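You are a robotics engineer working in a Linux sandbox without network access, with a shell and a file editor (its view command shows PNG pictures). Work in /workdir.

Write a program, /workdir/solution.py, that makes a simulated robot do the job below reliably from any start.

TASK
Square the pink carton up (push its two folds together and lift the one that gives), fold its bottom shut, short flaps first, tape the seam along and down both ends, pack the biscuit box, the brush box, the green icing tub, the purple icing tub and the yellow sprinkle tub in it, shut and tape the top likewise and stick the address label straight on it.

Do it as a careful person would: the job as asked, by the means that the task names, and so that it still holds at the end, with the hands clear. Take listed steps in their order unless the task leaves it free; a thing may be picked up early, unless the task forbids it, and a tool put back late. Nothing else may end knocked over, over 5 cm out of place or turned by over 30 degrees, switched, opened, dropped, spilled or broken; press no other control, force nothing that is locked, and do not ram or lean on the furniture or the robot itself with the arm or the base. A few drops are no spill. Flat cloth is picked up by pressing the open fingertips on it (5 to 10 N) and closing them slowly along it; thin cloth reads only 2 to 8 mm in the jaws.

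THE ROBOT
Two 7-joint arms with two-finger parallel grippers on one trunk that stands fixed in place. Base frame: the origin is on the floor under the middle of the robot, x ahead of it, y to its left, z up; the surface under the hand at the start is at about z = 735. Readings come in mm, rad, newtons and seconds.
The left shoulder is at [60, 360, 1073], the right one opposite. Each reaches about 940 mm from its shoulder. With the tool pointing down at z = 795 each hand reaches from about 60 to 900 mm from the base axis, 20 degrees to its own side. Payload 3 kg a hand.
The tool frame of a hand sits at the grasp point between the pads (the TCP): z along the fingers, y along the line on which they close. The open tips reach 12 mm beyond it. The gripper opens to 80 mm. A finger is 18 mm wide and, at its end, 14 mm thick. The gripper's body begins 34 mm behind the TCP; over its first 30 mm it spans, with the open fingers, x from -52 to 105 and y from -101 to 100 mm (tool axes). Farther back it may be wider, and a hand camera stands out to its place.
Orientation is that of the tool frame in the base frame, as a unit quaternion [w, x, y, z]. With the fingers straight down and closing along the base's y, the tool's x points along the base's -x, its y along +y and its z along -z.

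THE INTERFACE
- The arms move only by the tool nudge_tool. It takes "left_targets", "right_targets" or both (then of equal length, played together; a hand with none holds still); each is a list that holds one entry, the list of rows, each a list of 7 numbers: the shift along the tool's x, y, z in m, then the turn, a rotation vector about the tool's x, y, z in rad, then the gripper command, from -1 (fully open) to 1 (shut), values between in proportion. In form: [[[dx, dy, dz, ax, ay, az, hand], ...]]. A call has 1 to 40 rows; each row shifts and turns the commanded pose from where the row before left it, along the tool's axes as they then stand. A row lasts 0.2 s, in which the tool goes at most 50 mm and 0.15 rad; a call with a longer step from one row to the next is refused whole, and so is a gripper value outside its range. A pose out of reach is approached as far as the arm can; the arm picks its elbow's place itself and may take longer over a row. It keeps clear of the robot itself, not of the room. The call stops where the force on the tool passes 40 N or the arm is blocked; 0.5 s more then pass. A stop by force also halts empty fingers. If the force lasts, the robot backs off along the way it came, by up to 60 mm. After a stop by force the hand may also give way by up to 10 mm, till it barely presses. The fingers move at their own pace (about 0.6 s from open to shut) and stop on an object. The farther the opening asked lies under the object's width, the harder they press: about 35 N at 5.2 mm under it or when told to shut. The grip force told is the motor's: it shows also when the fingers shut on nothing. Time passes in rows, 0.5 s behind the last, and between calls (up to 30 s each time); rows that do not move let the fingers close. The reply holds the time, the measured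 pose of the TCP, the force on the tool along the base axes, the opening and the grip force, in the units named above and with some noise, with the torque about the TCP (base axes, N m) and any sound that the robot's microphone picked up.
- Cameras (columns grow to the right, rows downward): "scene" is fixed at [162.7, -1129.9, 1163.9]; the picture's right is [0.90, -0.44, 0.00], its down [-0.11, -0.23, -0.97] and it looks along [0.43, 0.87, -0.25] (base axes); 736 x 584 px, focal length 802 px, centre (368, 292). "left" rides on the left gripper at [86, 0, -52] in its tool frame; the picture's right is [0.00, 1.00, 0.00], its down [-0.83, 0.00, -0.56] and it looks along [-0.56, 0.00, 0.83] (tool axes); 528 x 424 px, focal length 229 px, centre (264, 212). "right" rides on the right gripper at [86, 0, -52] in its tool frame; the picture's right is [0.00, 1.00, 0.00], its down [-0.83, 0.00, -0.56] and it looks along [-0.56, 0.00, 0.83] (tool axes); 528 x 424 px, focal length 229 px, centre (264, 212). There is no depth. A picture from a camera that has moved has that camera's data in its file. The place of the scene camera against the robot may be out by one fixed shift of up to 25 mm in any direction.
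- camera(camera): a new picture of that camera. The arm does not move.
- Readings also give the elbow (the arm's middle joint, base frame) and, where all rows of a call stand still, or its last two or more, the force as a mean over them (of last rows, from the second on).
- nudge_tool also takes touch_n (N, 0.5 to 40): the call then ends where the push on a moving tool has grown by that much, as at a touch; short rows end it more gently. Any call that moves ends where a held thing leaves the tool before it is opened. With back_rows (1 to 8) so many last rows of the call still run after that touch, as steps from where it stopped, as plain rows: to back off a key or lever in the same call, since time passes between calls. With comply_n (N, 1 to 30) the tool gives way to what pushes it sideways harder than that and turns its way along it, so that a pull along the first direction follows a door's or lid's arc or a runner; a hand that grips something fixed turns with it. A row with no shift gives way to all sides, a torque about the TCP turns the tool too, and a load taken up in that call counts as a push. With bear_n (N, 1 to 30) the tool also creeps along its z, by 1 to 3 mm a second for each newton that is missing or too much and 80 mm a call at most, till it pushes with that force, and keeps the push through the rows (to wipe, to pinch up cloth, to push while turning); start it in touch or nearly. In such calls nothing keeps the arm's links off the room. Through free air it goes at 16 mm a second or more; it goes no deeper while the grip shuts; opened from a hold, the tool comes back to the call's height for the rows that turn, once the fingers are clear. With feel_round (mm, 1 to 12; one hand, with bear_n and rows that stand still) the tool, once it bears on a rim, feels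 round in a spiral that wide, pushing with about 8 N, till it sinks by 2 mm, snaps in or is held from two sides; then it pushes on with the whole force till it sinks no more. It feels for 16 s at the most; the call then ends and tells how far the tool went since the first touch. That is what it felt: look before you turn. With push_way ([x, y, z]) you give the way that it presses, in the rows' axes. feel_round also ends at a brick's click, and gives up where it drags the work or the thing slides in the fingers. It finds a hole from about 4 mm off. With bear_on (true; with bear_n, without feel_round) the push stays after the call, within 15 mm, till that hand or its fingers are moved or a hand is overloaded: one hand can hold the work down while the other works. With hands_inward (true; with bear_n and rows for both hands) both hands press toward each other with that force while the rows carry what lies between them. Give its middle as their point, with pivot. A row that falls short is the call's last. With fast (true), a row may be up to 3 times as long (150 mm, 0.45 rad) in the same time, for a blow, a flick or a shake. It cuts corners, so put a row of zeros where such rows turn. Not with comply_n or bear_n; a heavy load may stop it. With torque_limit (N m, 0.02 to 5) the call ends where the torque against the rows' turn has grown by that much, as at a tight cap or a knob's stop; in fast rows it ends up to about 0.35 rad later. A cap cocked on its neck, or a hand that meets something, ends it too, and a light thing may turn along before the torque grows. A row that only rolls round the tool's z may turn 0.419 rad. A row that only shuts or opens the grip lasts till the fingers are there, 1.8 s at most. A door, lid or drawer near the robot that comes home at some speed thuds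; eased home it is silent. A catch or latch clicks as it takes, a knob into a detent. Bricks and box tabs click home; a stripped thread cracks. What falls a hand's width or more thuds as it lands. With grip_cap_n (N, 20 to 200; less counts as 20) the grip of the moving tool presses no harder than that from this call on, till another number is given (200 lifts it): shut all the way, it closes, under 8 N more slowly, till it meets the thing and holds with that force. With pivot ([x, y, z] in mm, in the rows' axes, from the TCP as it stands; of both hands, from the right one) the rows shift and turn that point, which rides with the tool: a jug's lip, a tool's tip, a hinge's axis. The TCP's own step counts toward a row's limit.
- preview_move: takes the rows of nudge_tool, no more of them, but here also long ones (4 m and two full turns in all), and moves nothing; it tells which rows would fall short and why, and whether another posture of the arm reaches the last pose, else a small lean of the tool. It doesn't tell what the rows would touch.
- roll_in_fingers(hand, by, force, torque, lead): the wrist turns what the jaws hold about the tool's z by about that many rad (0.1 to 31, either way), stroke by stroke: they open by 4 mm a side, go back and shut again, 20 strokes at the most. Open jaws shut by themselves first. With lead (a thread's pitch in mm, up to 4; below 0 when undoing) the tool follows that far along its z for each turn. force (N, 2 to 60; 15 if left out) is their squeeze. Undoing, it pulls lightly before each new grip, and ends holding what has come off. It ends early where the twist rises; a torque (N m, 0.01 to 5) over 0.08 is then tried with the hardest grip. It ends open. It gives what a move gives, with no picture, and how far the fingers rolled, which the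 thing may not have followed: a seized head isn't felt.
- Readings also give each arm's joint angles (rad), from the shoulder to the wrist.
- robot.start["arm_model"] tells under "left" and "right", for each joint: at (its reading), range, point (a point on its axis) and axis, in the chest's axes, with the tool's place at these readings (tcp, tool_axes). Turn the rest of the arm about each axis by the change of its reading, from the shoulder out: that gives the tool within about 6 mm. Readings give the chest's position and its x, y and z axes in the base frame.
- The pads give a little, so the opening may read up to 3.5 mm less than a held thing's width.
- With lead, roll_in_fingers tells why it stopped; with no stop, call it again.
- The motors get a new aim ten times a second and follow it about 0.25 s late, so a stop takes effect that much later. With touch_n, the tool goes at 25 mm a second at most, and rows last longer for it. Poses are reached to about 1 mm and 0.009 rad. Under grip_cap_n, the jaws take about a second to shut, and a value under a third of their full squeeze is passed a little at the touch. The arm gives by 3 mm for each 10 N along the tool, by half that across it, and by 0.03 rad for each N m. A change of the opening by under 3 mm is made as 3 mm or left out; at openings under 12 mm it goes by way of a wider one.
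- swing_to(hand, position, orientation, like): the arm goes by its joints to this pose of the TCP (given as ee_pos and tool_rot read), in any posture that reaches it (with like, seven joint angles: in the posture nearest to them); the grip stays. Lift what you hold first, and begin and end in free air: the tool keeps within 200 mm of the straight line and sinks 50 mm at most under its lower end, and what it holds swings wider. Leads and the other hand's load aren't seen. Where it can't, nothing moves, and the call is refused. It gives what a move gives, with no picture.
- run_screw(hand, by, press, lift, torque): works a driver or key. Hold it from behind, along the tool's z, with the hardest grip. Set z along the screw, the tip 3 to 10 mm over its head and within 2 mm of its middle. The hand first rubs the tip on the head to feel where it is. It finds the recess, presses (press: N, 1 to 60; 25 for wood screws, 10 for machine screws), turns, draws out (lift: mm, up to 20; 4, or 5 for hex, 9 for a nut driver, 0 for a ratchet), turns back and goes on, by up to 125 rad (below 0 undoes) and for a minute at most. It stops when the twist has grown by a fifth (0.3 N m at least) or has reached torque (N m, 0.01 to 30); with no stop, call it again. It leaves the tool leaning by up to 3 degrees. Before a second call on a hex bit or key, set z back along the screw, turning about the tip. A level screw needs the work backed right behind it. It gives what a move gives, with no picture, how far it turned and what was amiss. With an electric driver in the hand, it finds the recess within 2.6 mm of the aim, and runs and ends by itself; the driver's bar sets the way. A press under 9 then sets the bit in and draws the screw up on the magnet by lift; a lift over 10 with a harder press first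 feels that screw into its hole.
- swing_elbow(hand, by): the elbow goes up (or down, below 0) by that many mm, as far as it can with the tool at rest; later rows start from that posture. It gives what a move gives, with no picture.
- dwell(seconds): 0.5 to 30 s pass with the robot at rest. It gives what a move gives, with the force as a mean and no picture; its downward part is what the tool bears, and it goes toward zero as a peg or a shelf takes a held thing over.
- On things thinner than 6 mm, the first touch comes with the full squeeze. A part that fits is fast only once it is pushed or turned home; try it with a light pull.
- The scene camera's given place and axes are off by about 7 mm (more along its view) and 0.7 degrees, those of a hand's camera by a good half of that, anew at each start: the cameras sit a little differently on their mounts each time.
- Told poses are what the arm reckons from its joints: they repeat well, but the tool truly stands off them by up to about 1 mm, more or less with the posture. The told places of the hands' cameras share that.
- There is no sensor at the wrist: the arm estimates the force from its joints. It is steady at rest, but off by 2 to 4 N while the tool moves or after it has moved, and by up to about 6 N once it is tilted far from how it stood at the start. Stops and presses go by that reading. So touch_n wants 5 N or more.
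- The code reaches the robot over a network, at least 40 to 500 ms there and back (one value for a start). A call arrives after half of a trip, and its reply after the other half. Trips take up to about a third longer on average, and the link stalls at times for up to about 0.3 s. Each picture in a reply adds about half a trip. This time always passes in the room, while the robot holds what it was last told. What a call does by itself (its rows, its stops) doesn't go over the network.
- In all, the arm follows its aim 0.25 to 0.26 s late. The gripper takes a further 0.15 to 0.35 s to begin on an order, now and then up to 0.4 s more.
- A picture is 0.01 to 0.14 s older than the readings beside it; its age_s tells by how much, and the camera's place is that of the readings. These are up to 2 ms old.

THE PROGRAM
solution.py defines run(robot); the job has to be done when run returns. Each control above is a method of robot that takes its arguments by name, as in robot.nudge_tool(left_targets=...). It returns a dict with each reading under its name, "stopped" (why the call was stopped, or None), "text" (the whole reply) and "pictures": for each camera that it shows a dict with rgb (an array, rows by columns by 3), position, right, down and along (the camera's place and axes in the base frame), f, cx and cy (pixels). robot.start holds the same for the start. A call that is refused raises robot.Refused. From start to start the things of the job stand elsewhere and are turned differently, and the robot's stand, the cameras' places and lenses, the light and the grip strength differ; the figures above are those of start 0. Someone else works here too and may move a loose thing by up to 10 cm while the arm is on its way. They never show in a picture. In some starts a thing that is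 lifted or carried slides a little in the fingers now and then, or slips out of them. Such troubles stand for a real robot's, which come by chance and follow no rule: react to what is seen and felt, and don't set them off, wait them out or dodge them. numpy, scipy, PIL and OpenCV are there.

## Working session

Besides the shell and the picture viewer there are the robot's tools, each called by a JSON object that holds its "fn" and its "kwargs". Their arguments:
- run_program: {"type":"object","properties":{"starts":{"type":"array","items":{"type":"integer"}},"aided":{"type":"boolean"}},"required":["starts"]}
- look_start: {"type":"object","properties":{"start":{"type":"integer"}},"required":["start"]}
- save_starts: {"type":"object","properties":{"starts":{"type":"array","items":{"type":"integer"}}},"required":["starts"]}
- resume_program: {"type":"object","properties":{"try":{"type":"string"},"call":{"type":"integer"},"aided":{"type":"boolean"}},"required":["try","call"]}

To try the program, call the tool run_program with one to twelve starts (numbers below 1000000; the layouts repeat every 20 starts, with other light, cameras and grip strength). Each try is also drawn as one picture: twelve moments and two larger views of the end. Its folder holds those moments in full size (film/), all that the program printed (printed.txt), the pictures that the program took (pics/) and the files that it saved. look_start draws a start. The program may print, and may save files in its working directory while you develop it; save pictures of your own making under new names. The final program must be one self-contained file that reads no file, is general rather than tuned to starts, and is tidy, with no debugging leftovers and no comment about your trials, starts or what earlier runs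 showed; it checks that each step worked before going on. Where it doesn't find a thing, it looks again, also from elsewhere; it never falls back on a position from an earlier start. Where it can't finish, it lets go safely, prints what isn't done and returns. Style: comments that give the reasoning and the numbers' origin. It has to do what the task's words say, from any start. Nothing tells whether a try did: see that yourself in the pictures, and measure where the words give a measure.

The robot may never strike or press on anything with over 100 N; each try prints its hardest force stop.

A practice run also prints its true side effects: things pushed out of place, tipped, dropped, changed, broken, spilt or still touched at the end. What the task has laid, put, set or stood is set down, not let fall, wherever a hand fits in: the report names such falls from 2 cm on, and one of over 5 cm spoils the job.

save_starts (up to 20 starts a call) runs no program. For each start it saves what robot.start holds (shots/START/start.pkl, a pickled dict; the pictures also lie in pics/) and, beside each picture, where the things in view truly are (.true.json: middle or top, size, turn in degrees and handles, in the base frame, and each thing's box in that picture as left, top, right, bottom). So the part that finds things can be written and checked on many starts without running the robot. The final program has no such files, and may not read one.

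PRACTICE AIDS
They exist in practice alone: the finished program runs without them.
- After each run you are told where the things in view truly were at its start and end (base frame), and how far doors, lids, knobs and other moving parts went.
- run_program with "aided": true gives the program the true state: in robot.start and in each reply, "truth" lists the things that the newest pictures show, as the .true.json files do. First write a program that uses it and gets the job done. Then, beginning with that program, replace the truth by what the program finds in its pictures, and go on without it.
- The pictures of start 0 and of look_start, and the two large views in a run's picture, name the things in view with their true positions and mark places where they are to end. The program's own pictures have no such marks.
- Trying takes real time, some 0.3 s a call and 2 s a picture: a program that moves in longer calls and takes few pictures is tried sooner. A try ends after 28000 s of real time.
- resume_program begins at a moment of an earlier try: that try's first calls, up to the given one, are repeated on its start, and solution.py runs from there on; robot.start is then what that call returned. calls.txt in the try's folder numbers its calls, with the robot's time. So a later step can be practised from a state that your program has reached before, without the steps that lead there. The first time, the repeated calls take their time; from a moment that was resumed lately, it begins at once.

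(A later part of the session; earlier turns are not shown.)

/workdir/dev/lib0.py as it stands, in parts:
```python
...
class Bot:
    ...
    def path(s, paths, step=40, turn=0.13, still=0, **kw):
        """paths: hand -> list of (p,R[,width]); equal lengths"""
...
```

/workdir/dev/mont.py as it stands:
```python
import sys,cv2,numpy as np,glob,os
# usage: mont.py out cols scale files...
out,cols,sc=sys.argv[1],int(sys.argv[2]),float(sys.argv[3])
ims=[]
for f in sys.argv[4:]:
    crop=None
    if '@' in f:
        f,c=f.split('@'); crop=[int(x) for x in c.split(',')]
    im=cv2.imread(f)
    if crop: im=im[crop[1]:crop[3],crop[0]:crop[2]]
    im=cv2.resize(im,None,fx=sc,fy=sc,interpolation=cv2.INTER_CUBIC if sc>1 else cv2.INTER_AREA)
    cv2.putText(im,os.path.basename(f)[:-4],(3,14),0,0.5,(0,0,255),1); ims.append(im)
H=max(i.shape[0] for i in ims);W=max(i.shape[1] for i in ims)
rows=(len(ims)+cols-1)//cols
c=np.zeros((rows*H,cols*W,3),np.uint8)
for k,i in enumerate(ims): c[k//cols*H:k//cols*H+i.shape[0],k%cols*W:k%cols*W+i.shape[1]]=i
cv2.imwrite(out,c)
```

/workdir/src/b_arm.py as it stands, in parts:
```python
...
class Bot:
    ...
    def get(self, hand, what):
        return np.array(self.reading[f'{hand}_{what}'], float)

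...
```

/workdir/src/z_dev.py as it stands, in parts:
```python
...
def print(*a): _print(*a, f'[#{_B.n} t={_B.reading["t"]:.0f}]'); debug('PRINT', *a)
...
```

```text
truly, at the start (base frame, mm): pink carton middle [586.0, -56.0, 737.0], turned -108.0 degrees; biscuit box middle [786.0, 44.0, 752.0], turned -62.0 degrees; pink carton inside top [544.0, -42.0, 813.0], turned -108.0 degrees; brush box middle [792.0, -124.0, 745.0], turned -71.0 degrees; green icing tub middle [753.0, -253.0, 753.0], turned -94.0 degrees; purple icing tub middle [564.0, 355.0, 753.0], turned -59.0 degrees; yellow sprinkle tub middle [658.0, 207.0, 753.0], turned 126.0 degrees; address label middle [811.0, 202.0, 810.0], turned -84.0 degrees; red tape gun middle [636.0, -384.0, 764.0], turned 3.0 degrees; pink carton back top flap middle [625.0, -226.0, 746.0], turned to 0.0 degrees (shut 90.0, open 0.0); pink carton right top flap middle [612.0, -253.0, 739.0], turned to -0.0 degrees (shut 90.0, open 0.0); pink carton back wall middle [540.0, -199.0, 746.0], turned to 178.0 degrees (shut 90.0, open 0.0); pink carton right wall middle [531.0, -227.0, 739.0], turned to 2.0 degrees (shut 90.0, open 0.0); pink carton right bottom flap middle [450.0, -201.0, 739.0], turned to -0.0 degrees (shut 90.0, open 0.0); pink carton back bottom flap middle [456.0, -171.0, 746.0], turned to 0.0 degrees (shut 90.0, open 0.0); label feeder middle [837.0, 205.0, 772.0], turned -84.0 degrees
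truly, at the end (base frame, mm): pink carton middle [587.0, -56.0, 787.0], turned -91.0 degrees; biscuit box middle [882.0, 61.0, 752.0], turned -54.0 degrees; pink carton inside top [510.0, -54.0, 743.0], turned -91.0 degrees; brush box middle [792.0, -124.0, 745.0], turned -71.0 degrees; green icing tub middle [547.0, -78.0, 759.0], turned -132.0 degrees; purple icing tub middle [472.0, -76.0, 759.0], turned 90.0 degrees; yellow sprinkle tub middle [513.0, -34.0, 759.0], turned -57.0 degrees; address label middle [811.0, 202.0, 810.0], turned -84.0 degrees; pink carton right top flap middle [508.0, -200.0, 846.0], turned to -72.3 degrees (shut 90.0, open 0.0); pink carton left top flap middle [512.0, 86.0, 847.0], turned to -70.8 degrees (shut 90.0, open 0.0); pink carton right wall middle [507.0, -164.0, 787.0], turned to 87.8 degrees (shut 90.0, open 0.0); pink carton back top flap middle [397.0, -57.0, 850.0], turned to -72.0 degrees (shut 90.0, open 0.0); pink carton front top flap middle [623.0, -57.0, 851.0], turned to -70.5 degrees (shut 90.0, open 0.0); red tape gun middle [634.0, -385.0, 764.0], turned 3.0 degrees; pink carton back wall middle [433.0, -58.0, 787.0], turned to 92.2 degrees (shut 90.0, open 0.0); pink carton left wall middle [512.0, 50.0, 787.0], turned to 87.8 degrees (shut 90.0, open 0.0)
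truly, parts that move: pink carton back top flap turns from 90 (shut) to 0 (open) degrees: 0 at the start, -125.5 to 1.5 on the way, -72 at the end; pink carton right top flap turns from 90 (shut) to 0 (open) degrees: -0 at the start, -125.7 to -0 on the way, -72.3 at the end; pink carton back wall turns from 90 (shut) to 0 (open) degrees: 178 at the start, 45 to 178 on the way, 92.2 at the end; pink carton right wall turns from 90 (shut) to 0 (open) degrees: 2 at the start, 2 to 135 on the way, 87.8 at the end; pink carton right bottom flap turns from 90 (shut) to 0 (open) degrees: -0 at the start, -0 to 152.4 on the way, 89.9 at the end; pink carton back bottom flap turns from 90 (shut) to 0 (open) degrees: 0 at the start, -100.5 to 90.4 on the way, 90.1 at the end; pink carton front top flap turns from 90 (shut) to 0 (open) degrees: 0 at the start, -122.9 to 1.2 on the way, -70.5 at the end; pink carton left bottom flap turns from 90 (shut) to 0 (open) degrees: 0 at the start, 0 to 151.8 on the way, 89.9 at the end
While packing the biscuit box: the biscuit box has been moved.
While packing the biscuit box: a pose was out of reach.
While packing the biscuit box: a pose was out of reach.
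While packing the biscuit box: a pose was out of reach.
While packing the biscuit box: a pose was out of reach.
While packing the biscuit box: a pose was out of reach.
While packing the biscuit box: a pose was out of reach.
While packing the biscuit box: a pose was out of reach.
Not done: packing the biscuit box, packing the brush box, folding the top shut, taping the top, sticking the label on.

start 433: the program ran to its end; ended at 1221 s after 668 calls; force stops 0; side effects: none; picture: runs/096_start433/film.png
truly, at the start (base frame, mm): pink carton middle [526.0, -19.0, 737.0], turned -106.0 degrees; biscuit box middle [769.0, 68.0, 752.0], turned 90.0 degrees; pink carton inside top [483.0, -6.0, 813.0], turned -106.0 degrees; brush box middle [716.0, -93.0, 745.0], turned -103.0 degrees; green icing tub middle [666.0, -256.0, 753.0], turned -68.0 degrees; purple icing tub middle [544.0, 392.0, 753.0], turned -146.0 degrees; yellow sprinkle tub middle [416.0, 156.0, 753.0], turned 120.0 degrees; address label middle [711.0, 234.0, 810.0], turned -64.0 degrees; pink carton back top flap middle [570.0, -187.0, 746.0], turned to 0.0 degrees (shut 90.0, open 0.0); pink carton right top flap middle [558.0, -215.0, 739.0], turned to -0.0 degrees (shut 90.0, open 0.0); pink carton back wall middle [485.0, -163.0, 746.0], turned to 178.0 degrees (shut 90.0, open 0.0); pink carton right wall middle [477.0, -192.0, 739.0], turned to 2.0 degrees (shut 90.0, open 0.0); red tape gun middle [524.0, -388.0, 764.0], turned 7.0 degrees; pink carton front top flap middle [611.0, -43.0, 737.0], turned to 0.0 degrees (shut 90.0, open 0.0); pink carton back bottom flap middle [399.0, -139.0, 746.0], turned to 0.0 degrees (shut 90.0, open 0.0); pink carton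 left top flap middle [616.0, -13.0, 743.0], turned to 0.0 degrees (shut 90.0, open 0.0)
truly, at the end (base frame, mm): pink carton middle [546.0, -76.0, 787.0], turned -92.0 degrees; address label middle [505.0, -69.0, 840.0], turned 178.0 degrees; pink carton right top flap middle [466.0, -144.0, 831.0], turned to 94.8 degrees (shut 90.0, open 0.0); pink carton right wall middle [465.0, -183.0, 787.0], turned to 88.4 degrees (shut 90.0, open 0.0); pink carton front top flap middle [507.0, -75.0, 838.0], turned to 90.4 degrees (shut 90.0, open 0.0); pink carton back top flap middle [430.0, -77.0, 838.0], turned to 90.1 degrees (shut 90.0, open 0.0); red tape gun middle [527.0, -396.0, 764.0], turned 8.0 degrees; pink carton left top flap middle [472.0, -7.0, 832.0], turned to 94.0 degrees (shut 90.0, open 0.0); pink carton back wall middle [392.0, -76.0, 787.0], turned to 91.6 degrees (shut 90.0, open 0.0); pink carton left wall middle [472.0, 31.0, 787.0], turned to 88.4 degrees (shut 90.0, open 0.0)
truly, parts that move: pink carton back top flap turns from 90 (shut) to 0 (open) degrees: 0 at the start, -123.5 to 90.5 on the way, 90.1 at the end; pink carton right top flap turns from 90 (shut) to 0 (open) degrees: -0 at the start, -123.4 to 157.3 on the way, 94.8 at the end; pink carton back wall turns from 90 (shut) to 0 (open) degrees: 178 at the start, 45 to 178 on the way, 91.6 at the end; pink carton right wall turns from 90 (shut) to 0 (open) degrees: 2 at the start, 2 to 135 on the way, 88.4 at the end; pink carton front top flap turns from 90 (shut) to 0 (open) degrees: 0 at the start, -123 to 90.5 on the way, 90.4 at the end; pink carton back bottom flap turns from 90 (shut) to 0 (open) degrees: 0 at the start, -100.5 to 90.4 on the way, 90 at the end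; pink carton left top flap turns from 90 (shut) to 0 (open) degrees: 0 at the start, -124.8 to 156 on the way, 94 at the end; pink carton right bottom flap turns from 90 (shut) to 0 (open) degrees: -0 at the start, -0 to 152.9 on the way, 89.7 at the end
While taping the bottom: the tape gun has slipped out of the hand.
While packing the brush box: the hand meets something above the brush box.
While packing the brush box: the hand meets something above the brush box.
While packing the brush box: the hand meets something above the brush box.
The carton is packed, taped and labelled.

start 434: the program ran to its end; ended at 1134 s after 649 calls; force stops 0; side effects: none; picture: runs/096_start434/film.png
truly, at the start (base frame, mm): pink carton middle [415.0, 15.0, 737.0], turned -90.0 degrees; biscuit box middle [661.0, 51.0, 752.0], turned 150.0 degrees; pink carton inside top [370.0, 15.0, 813.0], turned -90.0 degrees; brush box middle [590.0, -120.0, 745.0], turned -90.0 degrees; green icing tub middle [623.0, -237.0, 753.0], turned -70.0 degrees; purple icing tub middle [318.0, 321.0, 753.0], turned -89.0 degrees; yellow sprinkle tub middle [319.0, 161.0, 753.0], turned 170.0 degrees; address label middle [530.0, 245.0, 810.0], turned -90.0 degrees; label feeder middle [556.0, 245.0, 772.0], turned -90.0 degrees; carton leaflet middle [769.0, -245.0, 868.0], turned -90.0 degrees; pink carton back top flap middle [504.0, -135.0, 746.0], turned to 0.0 degrees (shut 90.0, open 0.0); pink carton right top flap middle [500.0, -165.0, 739.0], turned to -0.0 degrees (shut 90.0, open 0.0); pink carton back wall middle [415.0, -135.0, 746.0], turned to 178.0 degrees (shut 90.0, open 0.0); pink carton front top flap middle [504.0, 15.0, 737.0], turned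 to 0.0 degrees (shut 90.0, open 0.0); pink carton right wall middle [415.0, -165.0, 739.0], turned to 2.0 degrees (shut 90.0, open 0.0); pink carton left top flap middle [500.0, 45.0, 743.0], turned to 0.0 degrees (shut 90.0, open 0.0)
truly, at the end (base frame, mm): pink carton middle [522.0, -53.0, 787.0], turned -92.0 degrees; address label middle [480.0, -45.0, 840.0], turned 177.0 degrees; pink carton right top flap middle [441.0, -120.0, 832.0], turned to 93.9 degrees (shut 90.0, open 0.0); label feeder middle [556.0, 245.0, 772.0], turned -90.0 degrees; pink carton right wall middle [441.0, -158.0, 787.0], turned to 88.6 degrees (shut 90.0, open 0.0); red tape gun middle [458.0, -391.0, 764.0], turned 9.0 degrees; pink carton front top flap middle [484.0, -51.0, 838.0], turned to 90.5 degrees (shut 90.0, open 0.0); pink carton back top flap middle [406.0, -52.0, 838.0], turned to 90.1 degrees (shut 90.0, open 0.0); pink carton left top flap middle [449.0, 17.0, 831.0], turned to 94.8 degrees (shut 90.0, open 0.0); pink carton left wall middle [449.0, 55.0, 787.0], turned to 88.6 degrees (shut 90.0, open 0.0); carton leaflet middle [769.0, -245.0, 868.0], turned -90.0 degrees; pink carton back wall middle [368.0, -50.0, 787.0], turned to 91.4 degrees (shut 90.0, open 0.0)
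truly, parts that move: pink carton back top flap turns from 90 (shut) to 0 (open) degrees: 0 at the start, -125.7 to 90.5 on the way, 90.1 at the end; pink carton right top flap turns from 90 (shut) to 0 (open) degrees: -0 at the start, -124.5 to 155.8 on the way, 93.9 at the end; pink carton back wall turns from 90 (shut) to 0 (open) degrees: 178 at the start, 45 to 178 on the way, 91.4 at the end; pink carton front top flap turns from 90 (shut) to 0 (open) degrees: 0 at the start, -122.5 to 90.5 on the way, 90.5 at the end; pink carton right wall turns from 90 (shut) to 0 (open) degrees: 2 at the start, 2 to 135 on the way, 88.6 at the end; pink carton left top flap turns from 90 (shut) to 0 (open) degrees: 0 at the start, -125.6 to 157.3 on the way, 94.8 at the end; pink carton right bottom flap turns from 90 (shut) to 0 (open) degrees: -0 at the start, -0 to 153 on the way, 89.7 at the end; pink carton left wall turns from 90 (shut) to 0 (open) degrees: 2 at the start, 2 to 135 on the way, 88.6 at the end
While packing the biscuit box: the biscuit box has slipped out of the hand.
The carton is packed, taped and labelled.
```

```bash
cd /workdir; cp solution.py dev/final_v3.py; cat runs/*/printed.txt | grep -o "the [a-z ]* has been moved" | sort | uniq -c; cat /tmp/cams.py; for r in 096_start424 096_start427 096_start430 096_start431 096_start433; do echo $r; cat runs/$r/calls.txt | wc -l; done; for r in $(grep -l "tape gun has slipped" runs/0[789]*/log.txt); do echo $r; grep -B3 "held thing left\|tape gun has slipped" $r | grep "^#" | cut -c1-110| head -4; done
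```

```text
      3 the biscuit box has been moved
      3 the brush box has been moved
      2 the carton has been moved
      4 the green icing tub has been moved
     10 the purple icing tub has been moved
      3 the tape gun has been moved
      7 the yellow sprinkle tub has been moved
import sys,glob,json,os,numpy as np
run,a,z=sys.argv[1],int(sys.argv[2]),int(sys.argv[3])
for f in sorted(glob.glob(f'/workdir/runs/{run}/pics/*.json')):
    n=int(os.path.basename(f)[:3])
    if a<=n<=z and 'true' not in f and 'scene' not in f:
        c=json.load(open(f)); al,dn,r=map(np.array,(c['along'],c['down'],c['right']))
        z_=0.83*al-0.56*dn; x_=-0.56*al-0.83*dn
        print(os.path.basename(f)[:-5],(np.array(c['position'])-86*x_+52*z_).round(),'z',z_.round(2),'x',x_.round(2))
096_start424
686
096_start427
622
096_start430
644
096_start431
697
096_start433
664
runs/075_start110/log.txt
#116 214s ready<lay R[ 515 -242 1225] F[ 0  0 -3] w22.0
#117 216s ready<hold_flaps L[ 582  206 1148] F[ 2 -3  1] w79.6
#118 218s ready<rest L[ 580  420 1200] F[0 1 1] w79.6
#119 221s ready<put_gun_back R[ 552 -390 1014] F[0 0 0] w0.0
runs/077_start127/log.txt
#183 342s down_left_wall<lay R[ 490 -275 1222] F[ 0  1 -6] w22.0
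#184 348s ready<put_gun_back R[ 496 -398 1014] F[ 1 -1 -5] w22.0
runs/078_start138/log.txt
#426 834s take_gun<seal R[ 529 -394  764] F[1 0 1] w49.9
#427 836s jaws<take R[ 529 -394  764] F[1 0 1] w22.0
#428 838s take_gun<seal R[ 529 -394  785] F[ 0  0 -4] w22.0
runs/088_start314/log.txt
#129 232s take_gun<seal R[ 422 -413  763] F[0 1 2] w50.0
#130 234s jaws<take R[ 422 -413  763] F[0 1 2] w22.0
#131 236s take_gun<seal R[ 421 -413  783] F[ 0  0 -4] w22.0
runs/088_start319/log.txt
#526 941s down_left_wall<lay R[ 431 -264 1148] F[-2  3 -3] w22.0
#527 946s travel<ready R[ 540 -292 1014] F[-2  0 -1] w22.0
```

View /workdir/runs/096_start430/film.png

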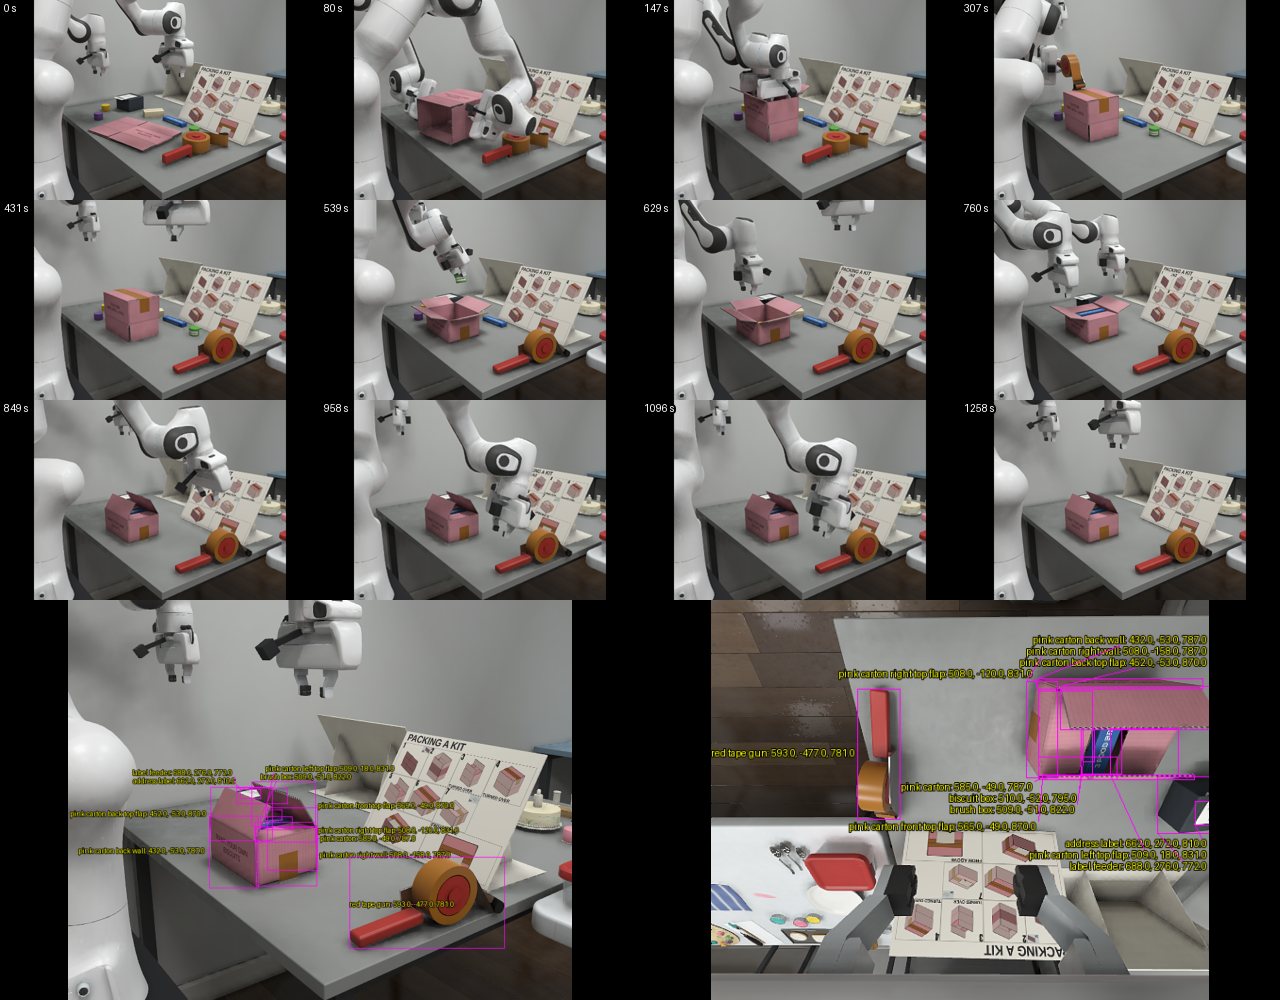

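```bash
cd /workdir; cat > /tmp/slips.py <<'EOF'
import sys,glob,json,os,numpy as np
# list calls with hand poses from pictures, around long gaps
run=sys.argv[1]; a,z=int(sys.argv[2]),int(sys.argv[3])
calls=[l.split() for l in open(f'/workdir/runs/{run}/calls.txt')]
print(' '.join(f"{c[0]}:{c[1]}{c[3][0]}" for c in calls[a:z]))
EOF
head -c 600 runs/096_start431/pics/*_right.json | tail -5; ls runs/096_start431/pics | wc -l; ls runs/096_start431/film; ls runs/096_start424/film; python3 /tmp/slips.py 096_start431 470 600; python3 /tmp/slips.py 096_start424 470 640
```

```text
{"position": [393.6, -299.0, 1191.7], "right": [-0.0022, 1.0, -0.0016], "down": [0.8257, 0.0027, 0.5642], "along": [0.5642, -0.0001, -0.8257], "f": 229.4, "cx": 264.0, "cy": 212.0, "age_s": 0.015}
==> runs/096_start431/pics/724_right.json <==
{"position": [393.7, -299.2, 1191.7], "right": [-0.0023, 1.0, -0.0014], "down": [0.8258, 0.0027, 0.564], "along": [0.564, 0.0001, -0.8258], "f": 229.4, "cx": 264.0, "cy": 212.0, "age_s": 0.039}
==> runs/096_start431/pics/727_right.json <==
{"position": [508.2, -418.1, 908.0], "right": [-0.0993, 0.9951, -0.0076], "down": [0.6217, 0.0681, 0.7803], "along": [0.7768, 0.0727, -0.6254], "f": 229.4, "cx": 264.0, "cy": 212.0, "age_s": 0.016}578
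00_0s.png
01_123s.png
02_255s.png
03_460s.png
04_646s.png
05_687s.png
06_816s.png
07_893s.png
08_977s.png
09_1063s.png
10_1072s.png
11_1115s.png
00_0s.png
01_90s.png
02_197s.png
03_406s.png
04_546s.png
05_696s.png
06_820s.png
07_917s.png
08_1052s.png
09_1130s.png
10_1271s.png
11_1421s.png
471:811.4s 472:815.6s 473:815.7c 474:815.8c 475:816.0c 476:819.9s 477:822.3s 478:822.3c 479:822.5c 480:827.1s 481:830.4s 482:830.4c 483:830.6c 484:834.1s 485:835.9s 486:836.0c 487:836.1c 488:840.9s 489:843.0s 490:843.1c 491:843.2c 492:847.5s 493:849.4s 494:849.4c 495:849.6c 496:849.7c 497:850.5c 498:850.6c 499:850.8c 500:852.5n 501:854.2s 502:855.8n 503:855.9c 504:858.0n 505:859.9s 506:860.0c 507:860.1c 508:860.3c 509:864.4s 510:866.7s 511:866.8c 512:866.9c 513:871.4s 514:874.6s 515:874.7c 516:874.8c 517:878.2s 518:879.9s 519:880.0c 520:880.2c 521:884.5s 522:886.6s 523:886.7c 524:886.9c 525:891.1s 526:892.9s 527:893.0c 528:893.2c 529:893.3c 530:893.6c 531:893.7c 532:893.9c 533:895.9s 534:897.5n 535:897.6c 536:899.6n 537:901.6s 538:901.7c 539:901.8c 540:901.9c 541:905.8s 542:908.1s 543:908.2c 544:908.3c 545:912.7s 546:915.9s 547:916.0c 548:916.2c 549:919.5s 550:921.3s 551:921.4c 552:921.5c 553:925.9s 554:928.0s 555:928.1c 556:928.3c 557:932.8s 558:934.6s 559:934.7c 560:934.8c 561:935.0c 562:935.2c 563:935.4c 564:935.5c 565:937.6s 566:939.2n 567:939.3c 568:941.3n 569:943.3s 570:943.4c 571:943.5c 572:943.6c 573:947.6s 574:949.9s 575:950.0c 576:950.1c 577:954.5s 578:957.8s 579:957.9c 580:958.0c 581:961.6s 582:963.4s 583:963.5c 584:963.6c 585:968.3s 586:970.3s 587:970.3c 588:970.5c 589:975.0s 590:976.8s 591:976.9c 592:977.0c 593:977.2c 594:977.5c 595:977.6c 596:977.8c 597:979.8s 598:981.4n 599:981.5c 600:983.5n
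471:964.2n 472:966.7n 473:968.9n 474:972.9s 475:976.0n 476:979.4n 477:984.5n 478:984.9c 479:985.4c 480:987.2n 481:991.0s 482:993.3n 483:996.4n 484:996.8c 485:997.6c 486:1003.7n 487:1005.2n 488:1006.7n 489:1008.1n 490:1009.6n 491:1011.0n 492:1013.3n 493:1015.5n 494:1017.8n 495:1020.1n 496:1022.4n 497:1025.0n 498:1027.7n 499:1029.5n 500:1031.4n 501:1034.3n 502:1036.7n 503:1040.6s 504:1048.1n 505:1052.2s 506:1054.1s 507:1056.7s 508:1057.0c 509:1057.6c 510:1058.2c 511:1062.7s 512:1065.2s 513:1065.6c 514:1066.1c 515:1073.1s 516:1076.6s 517:1076.9c 518:1077.5c 519:1083.9s 520:1085.9s 521:1086.3c 522:1086.8c 523:1094.6s 524:1096.9s 525:1097.2c 526:1097.8c 527:1107.1s 528:1109.1s 529:1109.5c 530:1110.0c 531:1110.6c 532:1111.2c 533:1111.8c 534:1112.4c 535:1114.7s 536:1116.0n 537:1118.8s 538:1119.9n 539:1120.3c 540:1122.3n 541:1122.7c 542:1125.0n 543:1127.9s 544:1129.7s 545:1130.0c 546:1130.6c 547:1131.2c 548:1135.7s 549:1138.2s 550:1138.5c 551:1139.1c 552:1145.8s 553:1149.2s 554:1149.6c 555:1150.2c 556:1156.7s 557:1158.8s 558:1159.1c 559:1159.7c 560:1167.5s 561:1170.3s 562:1170.7c 563:1171.2c 564:1179.9s 565:1182.8s 566:1183.2c 567:1183.7c 568:1184.2c 569:1186.5s 570:1189.3s 571:1190.4n 572:1190.8c 573:1192.7n 574:1193.1c 575:1195.6n 576:1198.4s 577:1200.2s 578:1200.6c 579:1201.2c 580:1201.7c 581:1205.9s 582:1208.5s 583:1208.9c 584:1209.4c 585:1215.7s 586:1219.2s 587:1219.5c 588:1220.1c 589:1226.1s 590:1228.2s 591:1228.6c 592:1229.1c 593:1237.8s 594:1240.1s 595:1240.5c 596:1241.0c 597:1250.6s 598:1252.7s 599:1253.1c 600:1253.6c 601:1254.2c 602:1256.5s 603:1259.3s 604:1260.4n 605:1260.8c 606:1262.9n 607:1263.2c 608:1265.6n 609:1268.6s 610:1270.4s 611:1270.8c 612:1271.3c 613:1271.9c 614:1276.2s 615:1278.7s 616:1279.1c 617:1279.7c 618:1286.2s 619:1289.7s 620:1290.1c 621:1290.7c 622:1297.3s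 623:1299.4s 624:1299.7c 625:1300.3c 626:1307.9s 627:1310.7s 628:1311.1c 629:1311.6c 630:1320.3s 631:1322.4s 632:1322.8c 633:1323.4c 634:1323.9c 635:1326.2s 636:1329.1s 637:1330.3n 638:1330.7c 639:1332.6n 640:1333.0c
```

View /workdir/runs/096_start431/film.png

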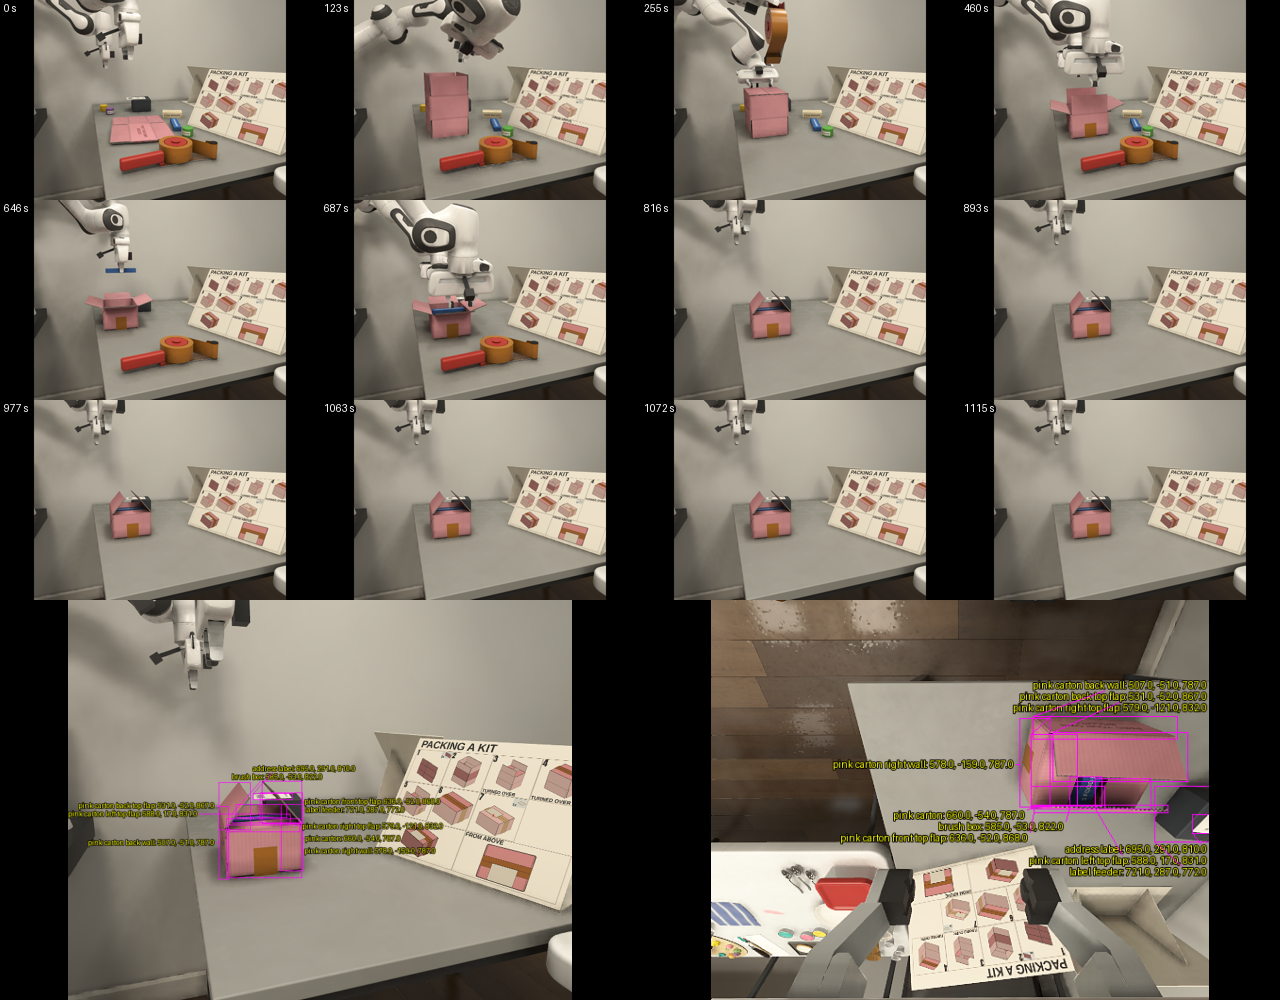

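```bash
cd /workdir; python3 /tmp/slips.py 096_start431 395 440; ls runs/096_start431/pics/*.png | sed 's/.*pics.//' | awk -F_ '$1>425 && $1<480' | tr '\n' ' '; python3 /tmp/cams.py 096_start431 430 475 | grep right; sed -n 150,196p src/d_eyes.py
```

```text
396:667.1n 397:668.3n 398:668.4c 399:668.6c 400:668.7c 401:671.6s 402:671.7c 403:671.8c 404:672.0c 405:674.2n 406:678.0n 407:679.2n 408:679.2c 409:679.4c 410:679.5c 411:682.1n 412:684.3s 413:687.2s 414:687.3c 415:687.5c 416:687.6c 417:690.2n 418:697.4n 419:697.5c 420:697.6c 421:697.8c 422:700.9n 423:703.7n 424:712.3d 425:716.9n 426:718.2n 427:720.6s 428:724.8s 429:727.9s 430:728.0c 431:728.2c 432:728.3c 433:731.7n 434:735.9n 435:740.5n 436:741.5n 437:750.1d 438:753.9n 439:755.2s 440:759.2s
426_right.png 430_scene.png 431_left.png 432_right.png 434_scene.png 435_left.png 436_right.png 440_scene.png 441_left.png 442_right.png 446_scene.png 447_left.png 448_right.png 451_scene.png 452_left.png 453_right.png 462_scene.png 463_left.png 464_right.png 475_scene.png 476_left.png 477_right.png 432_right [ 580. -419. 1200.] z [ 0.  0. -1.] x [-1. -0. -0.]
436_right [ 580. -419. 1200.] z [ 0.  0. -1.] x [-1. -0. -0.]
442_right [ 580. -418. 1200.] z [ 0.  0. -1.] x [-1. -0. -0.]
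448_right [ 575. -319.  911.] z [ 0.01  0.21 -0.98] x [-0.03 -0.98 -0.21]
453_right [ 578. -128.  893.] z [-0.    0.21 -0.98] x [-0.03 -0.98 -0.21]
464_right [ 409. -148.  969.] z [ 0.01  0.   -1.  ] x [-1.    0.02 -0.01]
            if off > 20:
                raise Trouble(f'the {name} has been moved')
            if off < 6:
                break
    return way_for(b.places[name])


def viewpoints(b):
    """Both hands' poses for looking the work over; the first two are turned so that errors of the mounts show."""
    x, y = b.blocks['carton'][0][:2] if 'carton' in b.blocks else (HOME['left'][0][0], 0)
    lift = 0 if b.lessons == 0 else 70
    for ahead, aside, z, turn in ((-20, 190, 1040, 70), (90, 190, 1010, -35), (130, 250, 1100, 0), (-60, 380, 1100, 30)):
        yield {hand: [(vec(np.clip(x + ahead, 430, 730), np.clip(y + side * aside, -430, 400), z + lift),
                       rot(Z, -side * turn) @ DOWN)] for hand, side in zip(HANDS, (1, -1))}


def learn_mounts(b, views):
    """Finds how the cameras really sit, from the one flat carton that all the views have to agree on."""
    numbers, share, _ = fit(views, tube_shape, np.r_[b.tube.numbers()[:3], FLAT], vec(30, 30, 10, 0.01), 20, MOUNT_DOUBT)
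    if share < 0.72:
        b.mounts = {camera: np.zeros(6) for camera in CAMERAS}
        raise Trouble('the pictures of the carton do not agree')
    b.tube, b.lessons = Tube(*numbers[:3], FLAT), 1
    b.edge = (b.tube.fold + 180 * b.tube.u)[0] - 150       # the work top reaches at least as near as the flat carton


def survey(b):
    """Finds the carton and all that stands about it, from as many places as that takes."""
    b.home()
    views = look(b)
    missing = ['carton', *(name for name in (*GOODS, 'tape gun', 'label') if name not in b.packed)]
    if find_carton(b, views):
        missing.remove('carton')
    for k, ways in enumerate([*viewpoints(b), None]):
        if b.lessons or k >= 2:
            if 'carton' in missing and find_carton(b, views):
                missing.remove('carton')
            if not b.lessons and 'carton' not in missing:
                learn_mounts(b, views)
            missing = [name for name in missing if name == 'carton' or not find(b, name, views)]
        if not missing or not ways:
            break
        b.ready(ways)
        views += look(b, *HANDS)
    # A thing that is only hidden now is looked at anyway before it is taken.
    if unseen := [name for name in missing if name not in b.places]:
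        raise Trouble('not found: ' + ', '.join(unseen))
```

```bash
cd /workdir; python3 /tmp/slips.py 096_start431 438 472;  python3 /tmp/cams.py 096_start431 476 500 | grep right; ls runs/096_start431/pics/*.png | sed 's/.*pics.//' | awk -F_ '$1>477 && $1<505' | tr '\n' ' '; echo; for r in 096_start424 096_start427 096_start430 096_start433 091_start412 091_start415 091_start420; do echo $r; cat runs/$r/printed.txt | grep -i gun | head -1; done
```

```text
439:755.2s 440:759.2s 441:760.4s 442:762.8s 443:762.9c 444:763.1c 445:763.2c 446:765.5n 447:767.3s 448:769.0n 449:769.1c 450:770.5n 451:770.5c 452:771.9n 453:774.0n 454:776.0n 455:777.6n 456:780.2n 457:781.8s 458:786.6s 459:789.0s 460:789.1c 461:789.3c 462:790.6n 463:797.2n 464:800.2n 465:800.3c 466:800.5c 467:802.9n 468:804.9n 469:806.5n 470:807.3n 471:811.4s 472:815.6s
477_right [ 480. -298. 1140.] z [ 0.  0. -1.] x [-1. -0. -0.]
481_right [ 602. -409.  884.] z [ 0.3   0.03 -0.96] x [-0.95 -0.1  -0.3 ]
483_right [ 603. -409.  820.] z [ 0.3   0.03 -0.96] x [-0.95 -0.1  -0.3 ]
481_right.png 483_right.png 492_scene.png 493_left.png 497_scene.png 498_left.png 
096_start424
While taping the top: the tape gun has slipped out of the hand.
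096_start427
While taping the top: the tape gun has slipped out of the hand.
096_start430
While taping the bottom: the tape gun has slipped out of the hand.
096_start433
While taping the bottom: the tape gun has slipped out of the hand.
091_start412
While taping the top: the tape gun has slipped out of the hand.
091_start415
While taping the top: the tape gun has slipped out of the hand.
091_start420
While taping the top: the tape gun has slipped out of the hand.
```

```bash
cd /workdir; python3 - <<'EOF'
import glob,os,re,collections
B=collections.defaultdict(list)
for d in sorted(glob.glob('runs/0[7-9]*')):
    try: n=len(open(d+'/calls.txt').readlines()); p=open(d+'/printed.txt').read()
    except: continue
    if n<350: continue
    s=re.findall(r'While ([a-z ]*): the ([a-z ]*) has slipped out',p)
    B[d[5:8]].append((d.split('start')[1],[ (b.split()[0] if 'gun' not in b else 'GUN-'+a.split()[-1]) for a,b in s], 'M' if 'been moved' in p else ''))
for k,v in B.items(): print(k,len(v),[(a,*b) for a,b,c in v if b], 'moved',sum(bool(c) for a,b,c in v))
EOF
for r in 096_start427 096_start430 096_start433 091_start412 091_start415; do echo $r; python3 - <<EOF
calls=[l.split() for l in open('/workdir/runs/$r/calls.txt')]
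s=''.join(c[3][0] for c in calls)
import re
# gun pickups: n c n c n n n n n
for m in re.finditer('ncn(cn)?nnnn(s+)',s):
    print(m.start(), calls[m.start()][1], s[m.start():m.start()+95])
EOF
done
```

```text
073 2 [] moved 0
074 9 [] moved 3
075 6 [('116', 'purple'), ('117', 'purple', 'biscuit', 'biscuit')] moved 2
077 1 [] moved 0
078 11 [('138', 'GUN-top')] moved 4
084 12 [('140', 'purple', 'yellow'), ('143', 'purple'), ('153', 'purple'), ('154', 'biscuit', 'brush')] moved 7
085 11 [('300', 'GUN-top'), ('303', 'GUN-bottom', 'yellow', 'yellow', 'GUN-top'), ('305', 'GUN-top'), ('310', 'green', 'purple')] moved 1
088 12 [('314', 'GUN-bottom'), ('315', 'purple', 'yellow'), ('317', 'yellow', 'yellow', 'yellow'), ('319', 'yellow', 'GUN-top'), ('321', 'purple')] moved 3
090 1 [] moved 0
091 11 [('412', 'green', 'green', 'purple', 'GUN-top'), ('414', 'biscuit'), ('415', 'GUN-top'), ('418', 'purple', 'biscuit'), ('420', 'green', 'green', 'GUN-top')] moved 2
096 12 [('424', 'GUN-top'), ('427', 'GUN-top'), ('430', 'GUN-bottom'), ('431', 'GUN-top'), ('433', 'GUN-bottom'), ('434', 'biscuit')] moved 3
096_start427
99 193.0 ncncnnnnnsssssssssssccnnnccnnccnnnnnnnnnnnccnnnnnnnnnnnnnsnnnccnsnnccnnnnnnnnnnnnnnnnnnnsnsssss
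427 724.1 ncncnnnnnssssssssssssccnnnccnnccnnnnnnnnnnnccnnnnnnnnnnnnnnsnnnccnsnnccnnnnnnnnnnnnnnnnnnnsnsss
538 906.2 ncncnnnnnssccnnnnnsscccsnsssssssssncncnnnnnnnsccnnnnnnnnnnnnnsnnnnnnnnnnnnnnnnnssccc
096_start430
99 203.4 ncncnnnnnssssssssssccnnnccnnccnnnnnnnnnnnccnnnnnnnnnnnnsnnnccnsnnccnnnnnnnnnnnnnnnnnnnnsnsccnns
096_start433
113 238.2 ncncnnnnnsssssssccnnnccnnccnnnnnnnnnnnccnnnnnnnnnnnnnsnnnccnsnnccnnnnnnnnnnnnnnnnnnnsnsssssccnn
505 929.8 ncncnnnnnssssssssccnnnccnnccnnnnnnnnnnnccnnnnnnnnnnnnnsnnnccnsnnccnnnnnnnnnnnnnnnnnnsnsssssccnn
091_start412
99 204.6 ncncnnnnnsssssssssssccnnnccnnccnnnnnnnnnnnccnnnnnnnnnnnnsnnnccnsnnccnnnnnnnnnnnnnnnnnnsnsccnnnn
368 650.3 ncncnnnnnsscccsnsncncncnnnnscccnnnnnncnsncncncnnnnscccnnnnnncsnscccnnncccsnsncncncnnnnscccnnnnn
562 957.8 ncncnnnnnsssccnnnccnnccnnnnnnnnnnnccnnnnnnnnnnnnnsnnnccnsnnccnnnnnnnnnnnnnnnsnsccnnnnnssccccccs
091_start415
108 203.2 ncncnnnnnsssccnnnccnnccnnnnnnnnnnnccnnnnnnnnnnnsnnnccnsnnccnnnnnnnnnnnnnnnnnnsnsccnnnnnsscccnss
449 763.0 ncncnnnnnsssssssssssccnnnccnnccnnnnnnnnnnnccnnnnnnnnnnnnnsnnnccnsnnccnnnnnnnnnnnnnnnnnsnsccnnss
```

```bash
cd /workdir; cat > /tmp/pn.py <<'EOF'
import sys,glob,os
def pics_of(run):
    calls=[l.split() for l in open(f'/workdir/runs/{run}/calls.txt')]
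    cams=[int(c[0]) for c in calls if c[3]=='camera']
    pics=sorted(p for p in glob.glob(f'/workdir/runs/{run}/pics/*.png') if not os.path.basename(p).startswith('000'))
    return calls,dict(zip(cams,pics)),len(cams),len(pics)
if __name__=='__main__':
    import re
    for run in sys.argv[1:]:
        calls,m,a,b=pics_of(run); s=''.join(c[3][0] for c in calls); print(run,a,b)
        for x in re.finditer('n{14,}sn(s+)(cc|n)',s):
            k=x.start(2)
            print('  ',k+1,len(x[1]),' '.join(f"{c[3][0]}{float(c[1])-float(p[1]):.1f}" for p,c in zip(calls[x.start(1)-3:k+9],calls[x.start(1)-2:k+10])), os.path.basename(m.get(k+1,'')))
EOF
python3 /tmp/pn.py 096_start424 096_start427 096_start430 096_start433 091_start412 091_start415 091_start420 096_start425 085_start300 085_start303 085_start305 088_start319
```

```text
096_start424 228 228
   178 1 s4.0 n7.5 s5.2 c0.4 c0.6 n3.7 n3.2 n2.3 n3.2 n1.7 s2.0 s2.1 c0.4 207_scene.png
   508 3 s3.9 n7.5 s4.1 s1.9 s2.6 c0.3 c0.6 c0.6 s4.5 s2.5 c0.4 c0.5 s7.0 s3.5 c0.3 542_scene.png
096_start427 173 173
   196 6 s3.6 n7.1 s1.4 s1.2 s1.1 s1.2 s1.1 s1.3 c0.1 c0.1 n3.2 n3.0 n1.9 n3.0 n1.5 s1.6 s2.5 c0.1 225_scene.png
   525 5 s3.7 n7.1 s1.3 s1.2 s1.1 s1.2 s1.3 c0.0 c0.2 n2.7 n1.7 s1.6 s2.7 c0.1 c0.1 c0.1 c0.7 561_scene.png
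096_start430 235 235
   190 1 s3.7 n7.2 s5.5 c0.2 c0.2 n2.6 n2.3 s1.7 s2.0 c0.2 c0.3 c0.2 s5.4 221_scene.png
096_start433 200 200
   205 5 s3.7 n7.3 s1.5 s1.3 s1.4 s1.3 s1.3 c0.2 c0.3 n4.3 n3.1 n2.9 n3.1 n2.3 s1.7 s2.6 c0.2 238_scene.png
   597 5 s3.7 n7.5 s1.5 s1.3 s1.3 s1.3 s1.3 c0.2 c0.4 n4.2 n3.1 n2.9 n3.2 n2.3 s1.7 s3.3 c0.2 635_scene.png
091_start412 226 226
   189 1 s3.6 n7.3 s5.2 c0.1 c0.3 n3.2 n3.1 n2.1 n3.0 n1.5 s1.7 s1.9 c0.1 219_scene.png
   642 1 s3.9 n7.3 s4.9 c0.2 c0.4 n3.3 n3.1 n2.2 n3.1 n1.5 s1.7 s1.8 c0.2 674_scene.png
091_start415 185 185
   189 1 s3.5 n7.2 s4.6 c0.1 c0.1 n3.2 n3.0 n2.2 n2.9 n1.4 s1.6 s1.8 c0.1 218_scene.png
   539 1 s3.5 n7.1 s4.9 c0.1 c0.1 n4.0 n2.4 s1.6 s2.2 c0.1 c0.1 c0.1 c0.9 573_scene.png
091_start420 201 201
   200 8 s3.6 n7.4 s1.5 s1.3 s1.2 s1.3 s1.2 s1.2 s1.3 s1.2 c0.2 c0.3 n3.2 n3.1 n2.0 n3.1 n1.4 s1.8 s1.8 c0.2 232_scene.png
   582 3 s3.7 n7.2 s3.4 s1.7 s3.1 c0.1 c0.3 c0.2 s4.1 s2.4 c0.3 c0.2 s6.5 s3.2 c0.2 619_scene.png
096_start425 168 168
   196 1 s3.7 n7.4 s5.8 c0.2 c0.4 n3.5 n3.2 n2.2 n3.1 n1.6 s1.7 s2.1 c0.3 226_scene.png
   520 1 s3.8 n7.4 s5.5 c0.2 c0.4 n3.6 n3.2 n2.3 n3.2 n1.6 s1.7 s2.0 c0.3 557_scene.png
085_start300 158 158
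   180 1 s3.6 n7.3 s5.1 c0.1 c0.3 n3.3 n3.1 n2.0 n3.0 n1.5 s1.6 s1.9 c0.2 209_scene.png
   484 1 s3.7 n7.2 s5.2 c0.1 c0.3 n3.3 n3.1 n2.0 n3.1 n1.4 s1.7 s1.8 c0.1 519_scene.png
085_start303 267 267
   222 1 s3.5 n7.1 s5.3 c0.0 c0.1 n3.1 n3.0 n2.1 n3.0 n1.3 s1.6 s2.0 c0.0 250_scene.png
085_start305 161 161
   196 1 s3.6 n7.4 s5.4 c0.2 c0.4 n3.4 n3.2 n2.1 n3.1 n1.6 s1.9 s2.0 c0.2 226_scene.png
088_start319 190 190
   200 1 s3.6 n7.3 s5.4 c0.1 c0.2 n3.4 n2.5 n2.2 n2.8 n1.4 s1.9 s1.7 c0.1 231_scene.png
   529 1 s3.6 n7.2 s4.8 c0.2 c0.2 n1.7 n0.8 s1.7 s2.1 c0.1 c0.2 c0.3 s4.3 564_scene.png
```

```bash
cd /workdir; python3 dev/mont.py /tmp/m.png 3 0.6 runs/096_start427/pics/561_scene.png runs/096_start430/pics/221_scene.png runs/091_start415/pics/573_scene.png runs/088_start319/pics/564_scene.png runs/096_start425/pics/226_scene.png runs/096_start427/pics/225_scene.png
```

```text
(no output)
```

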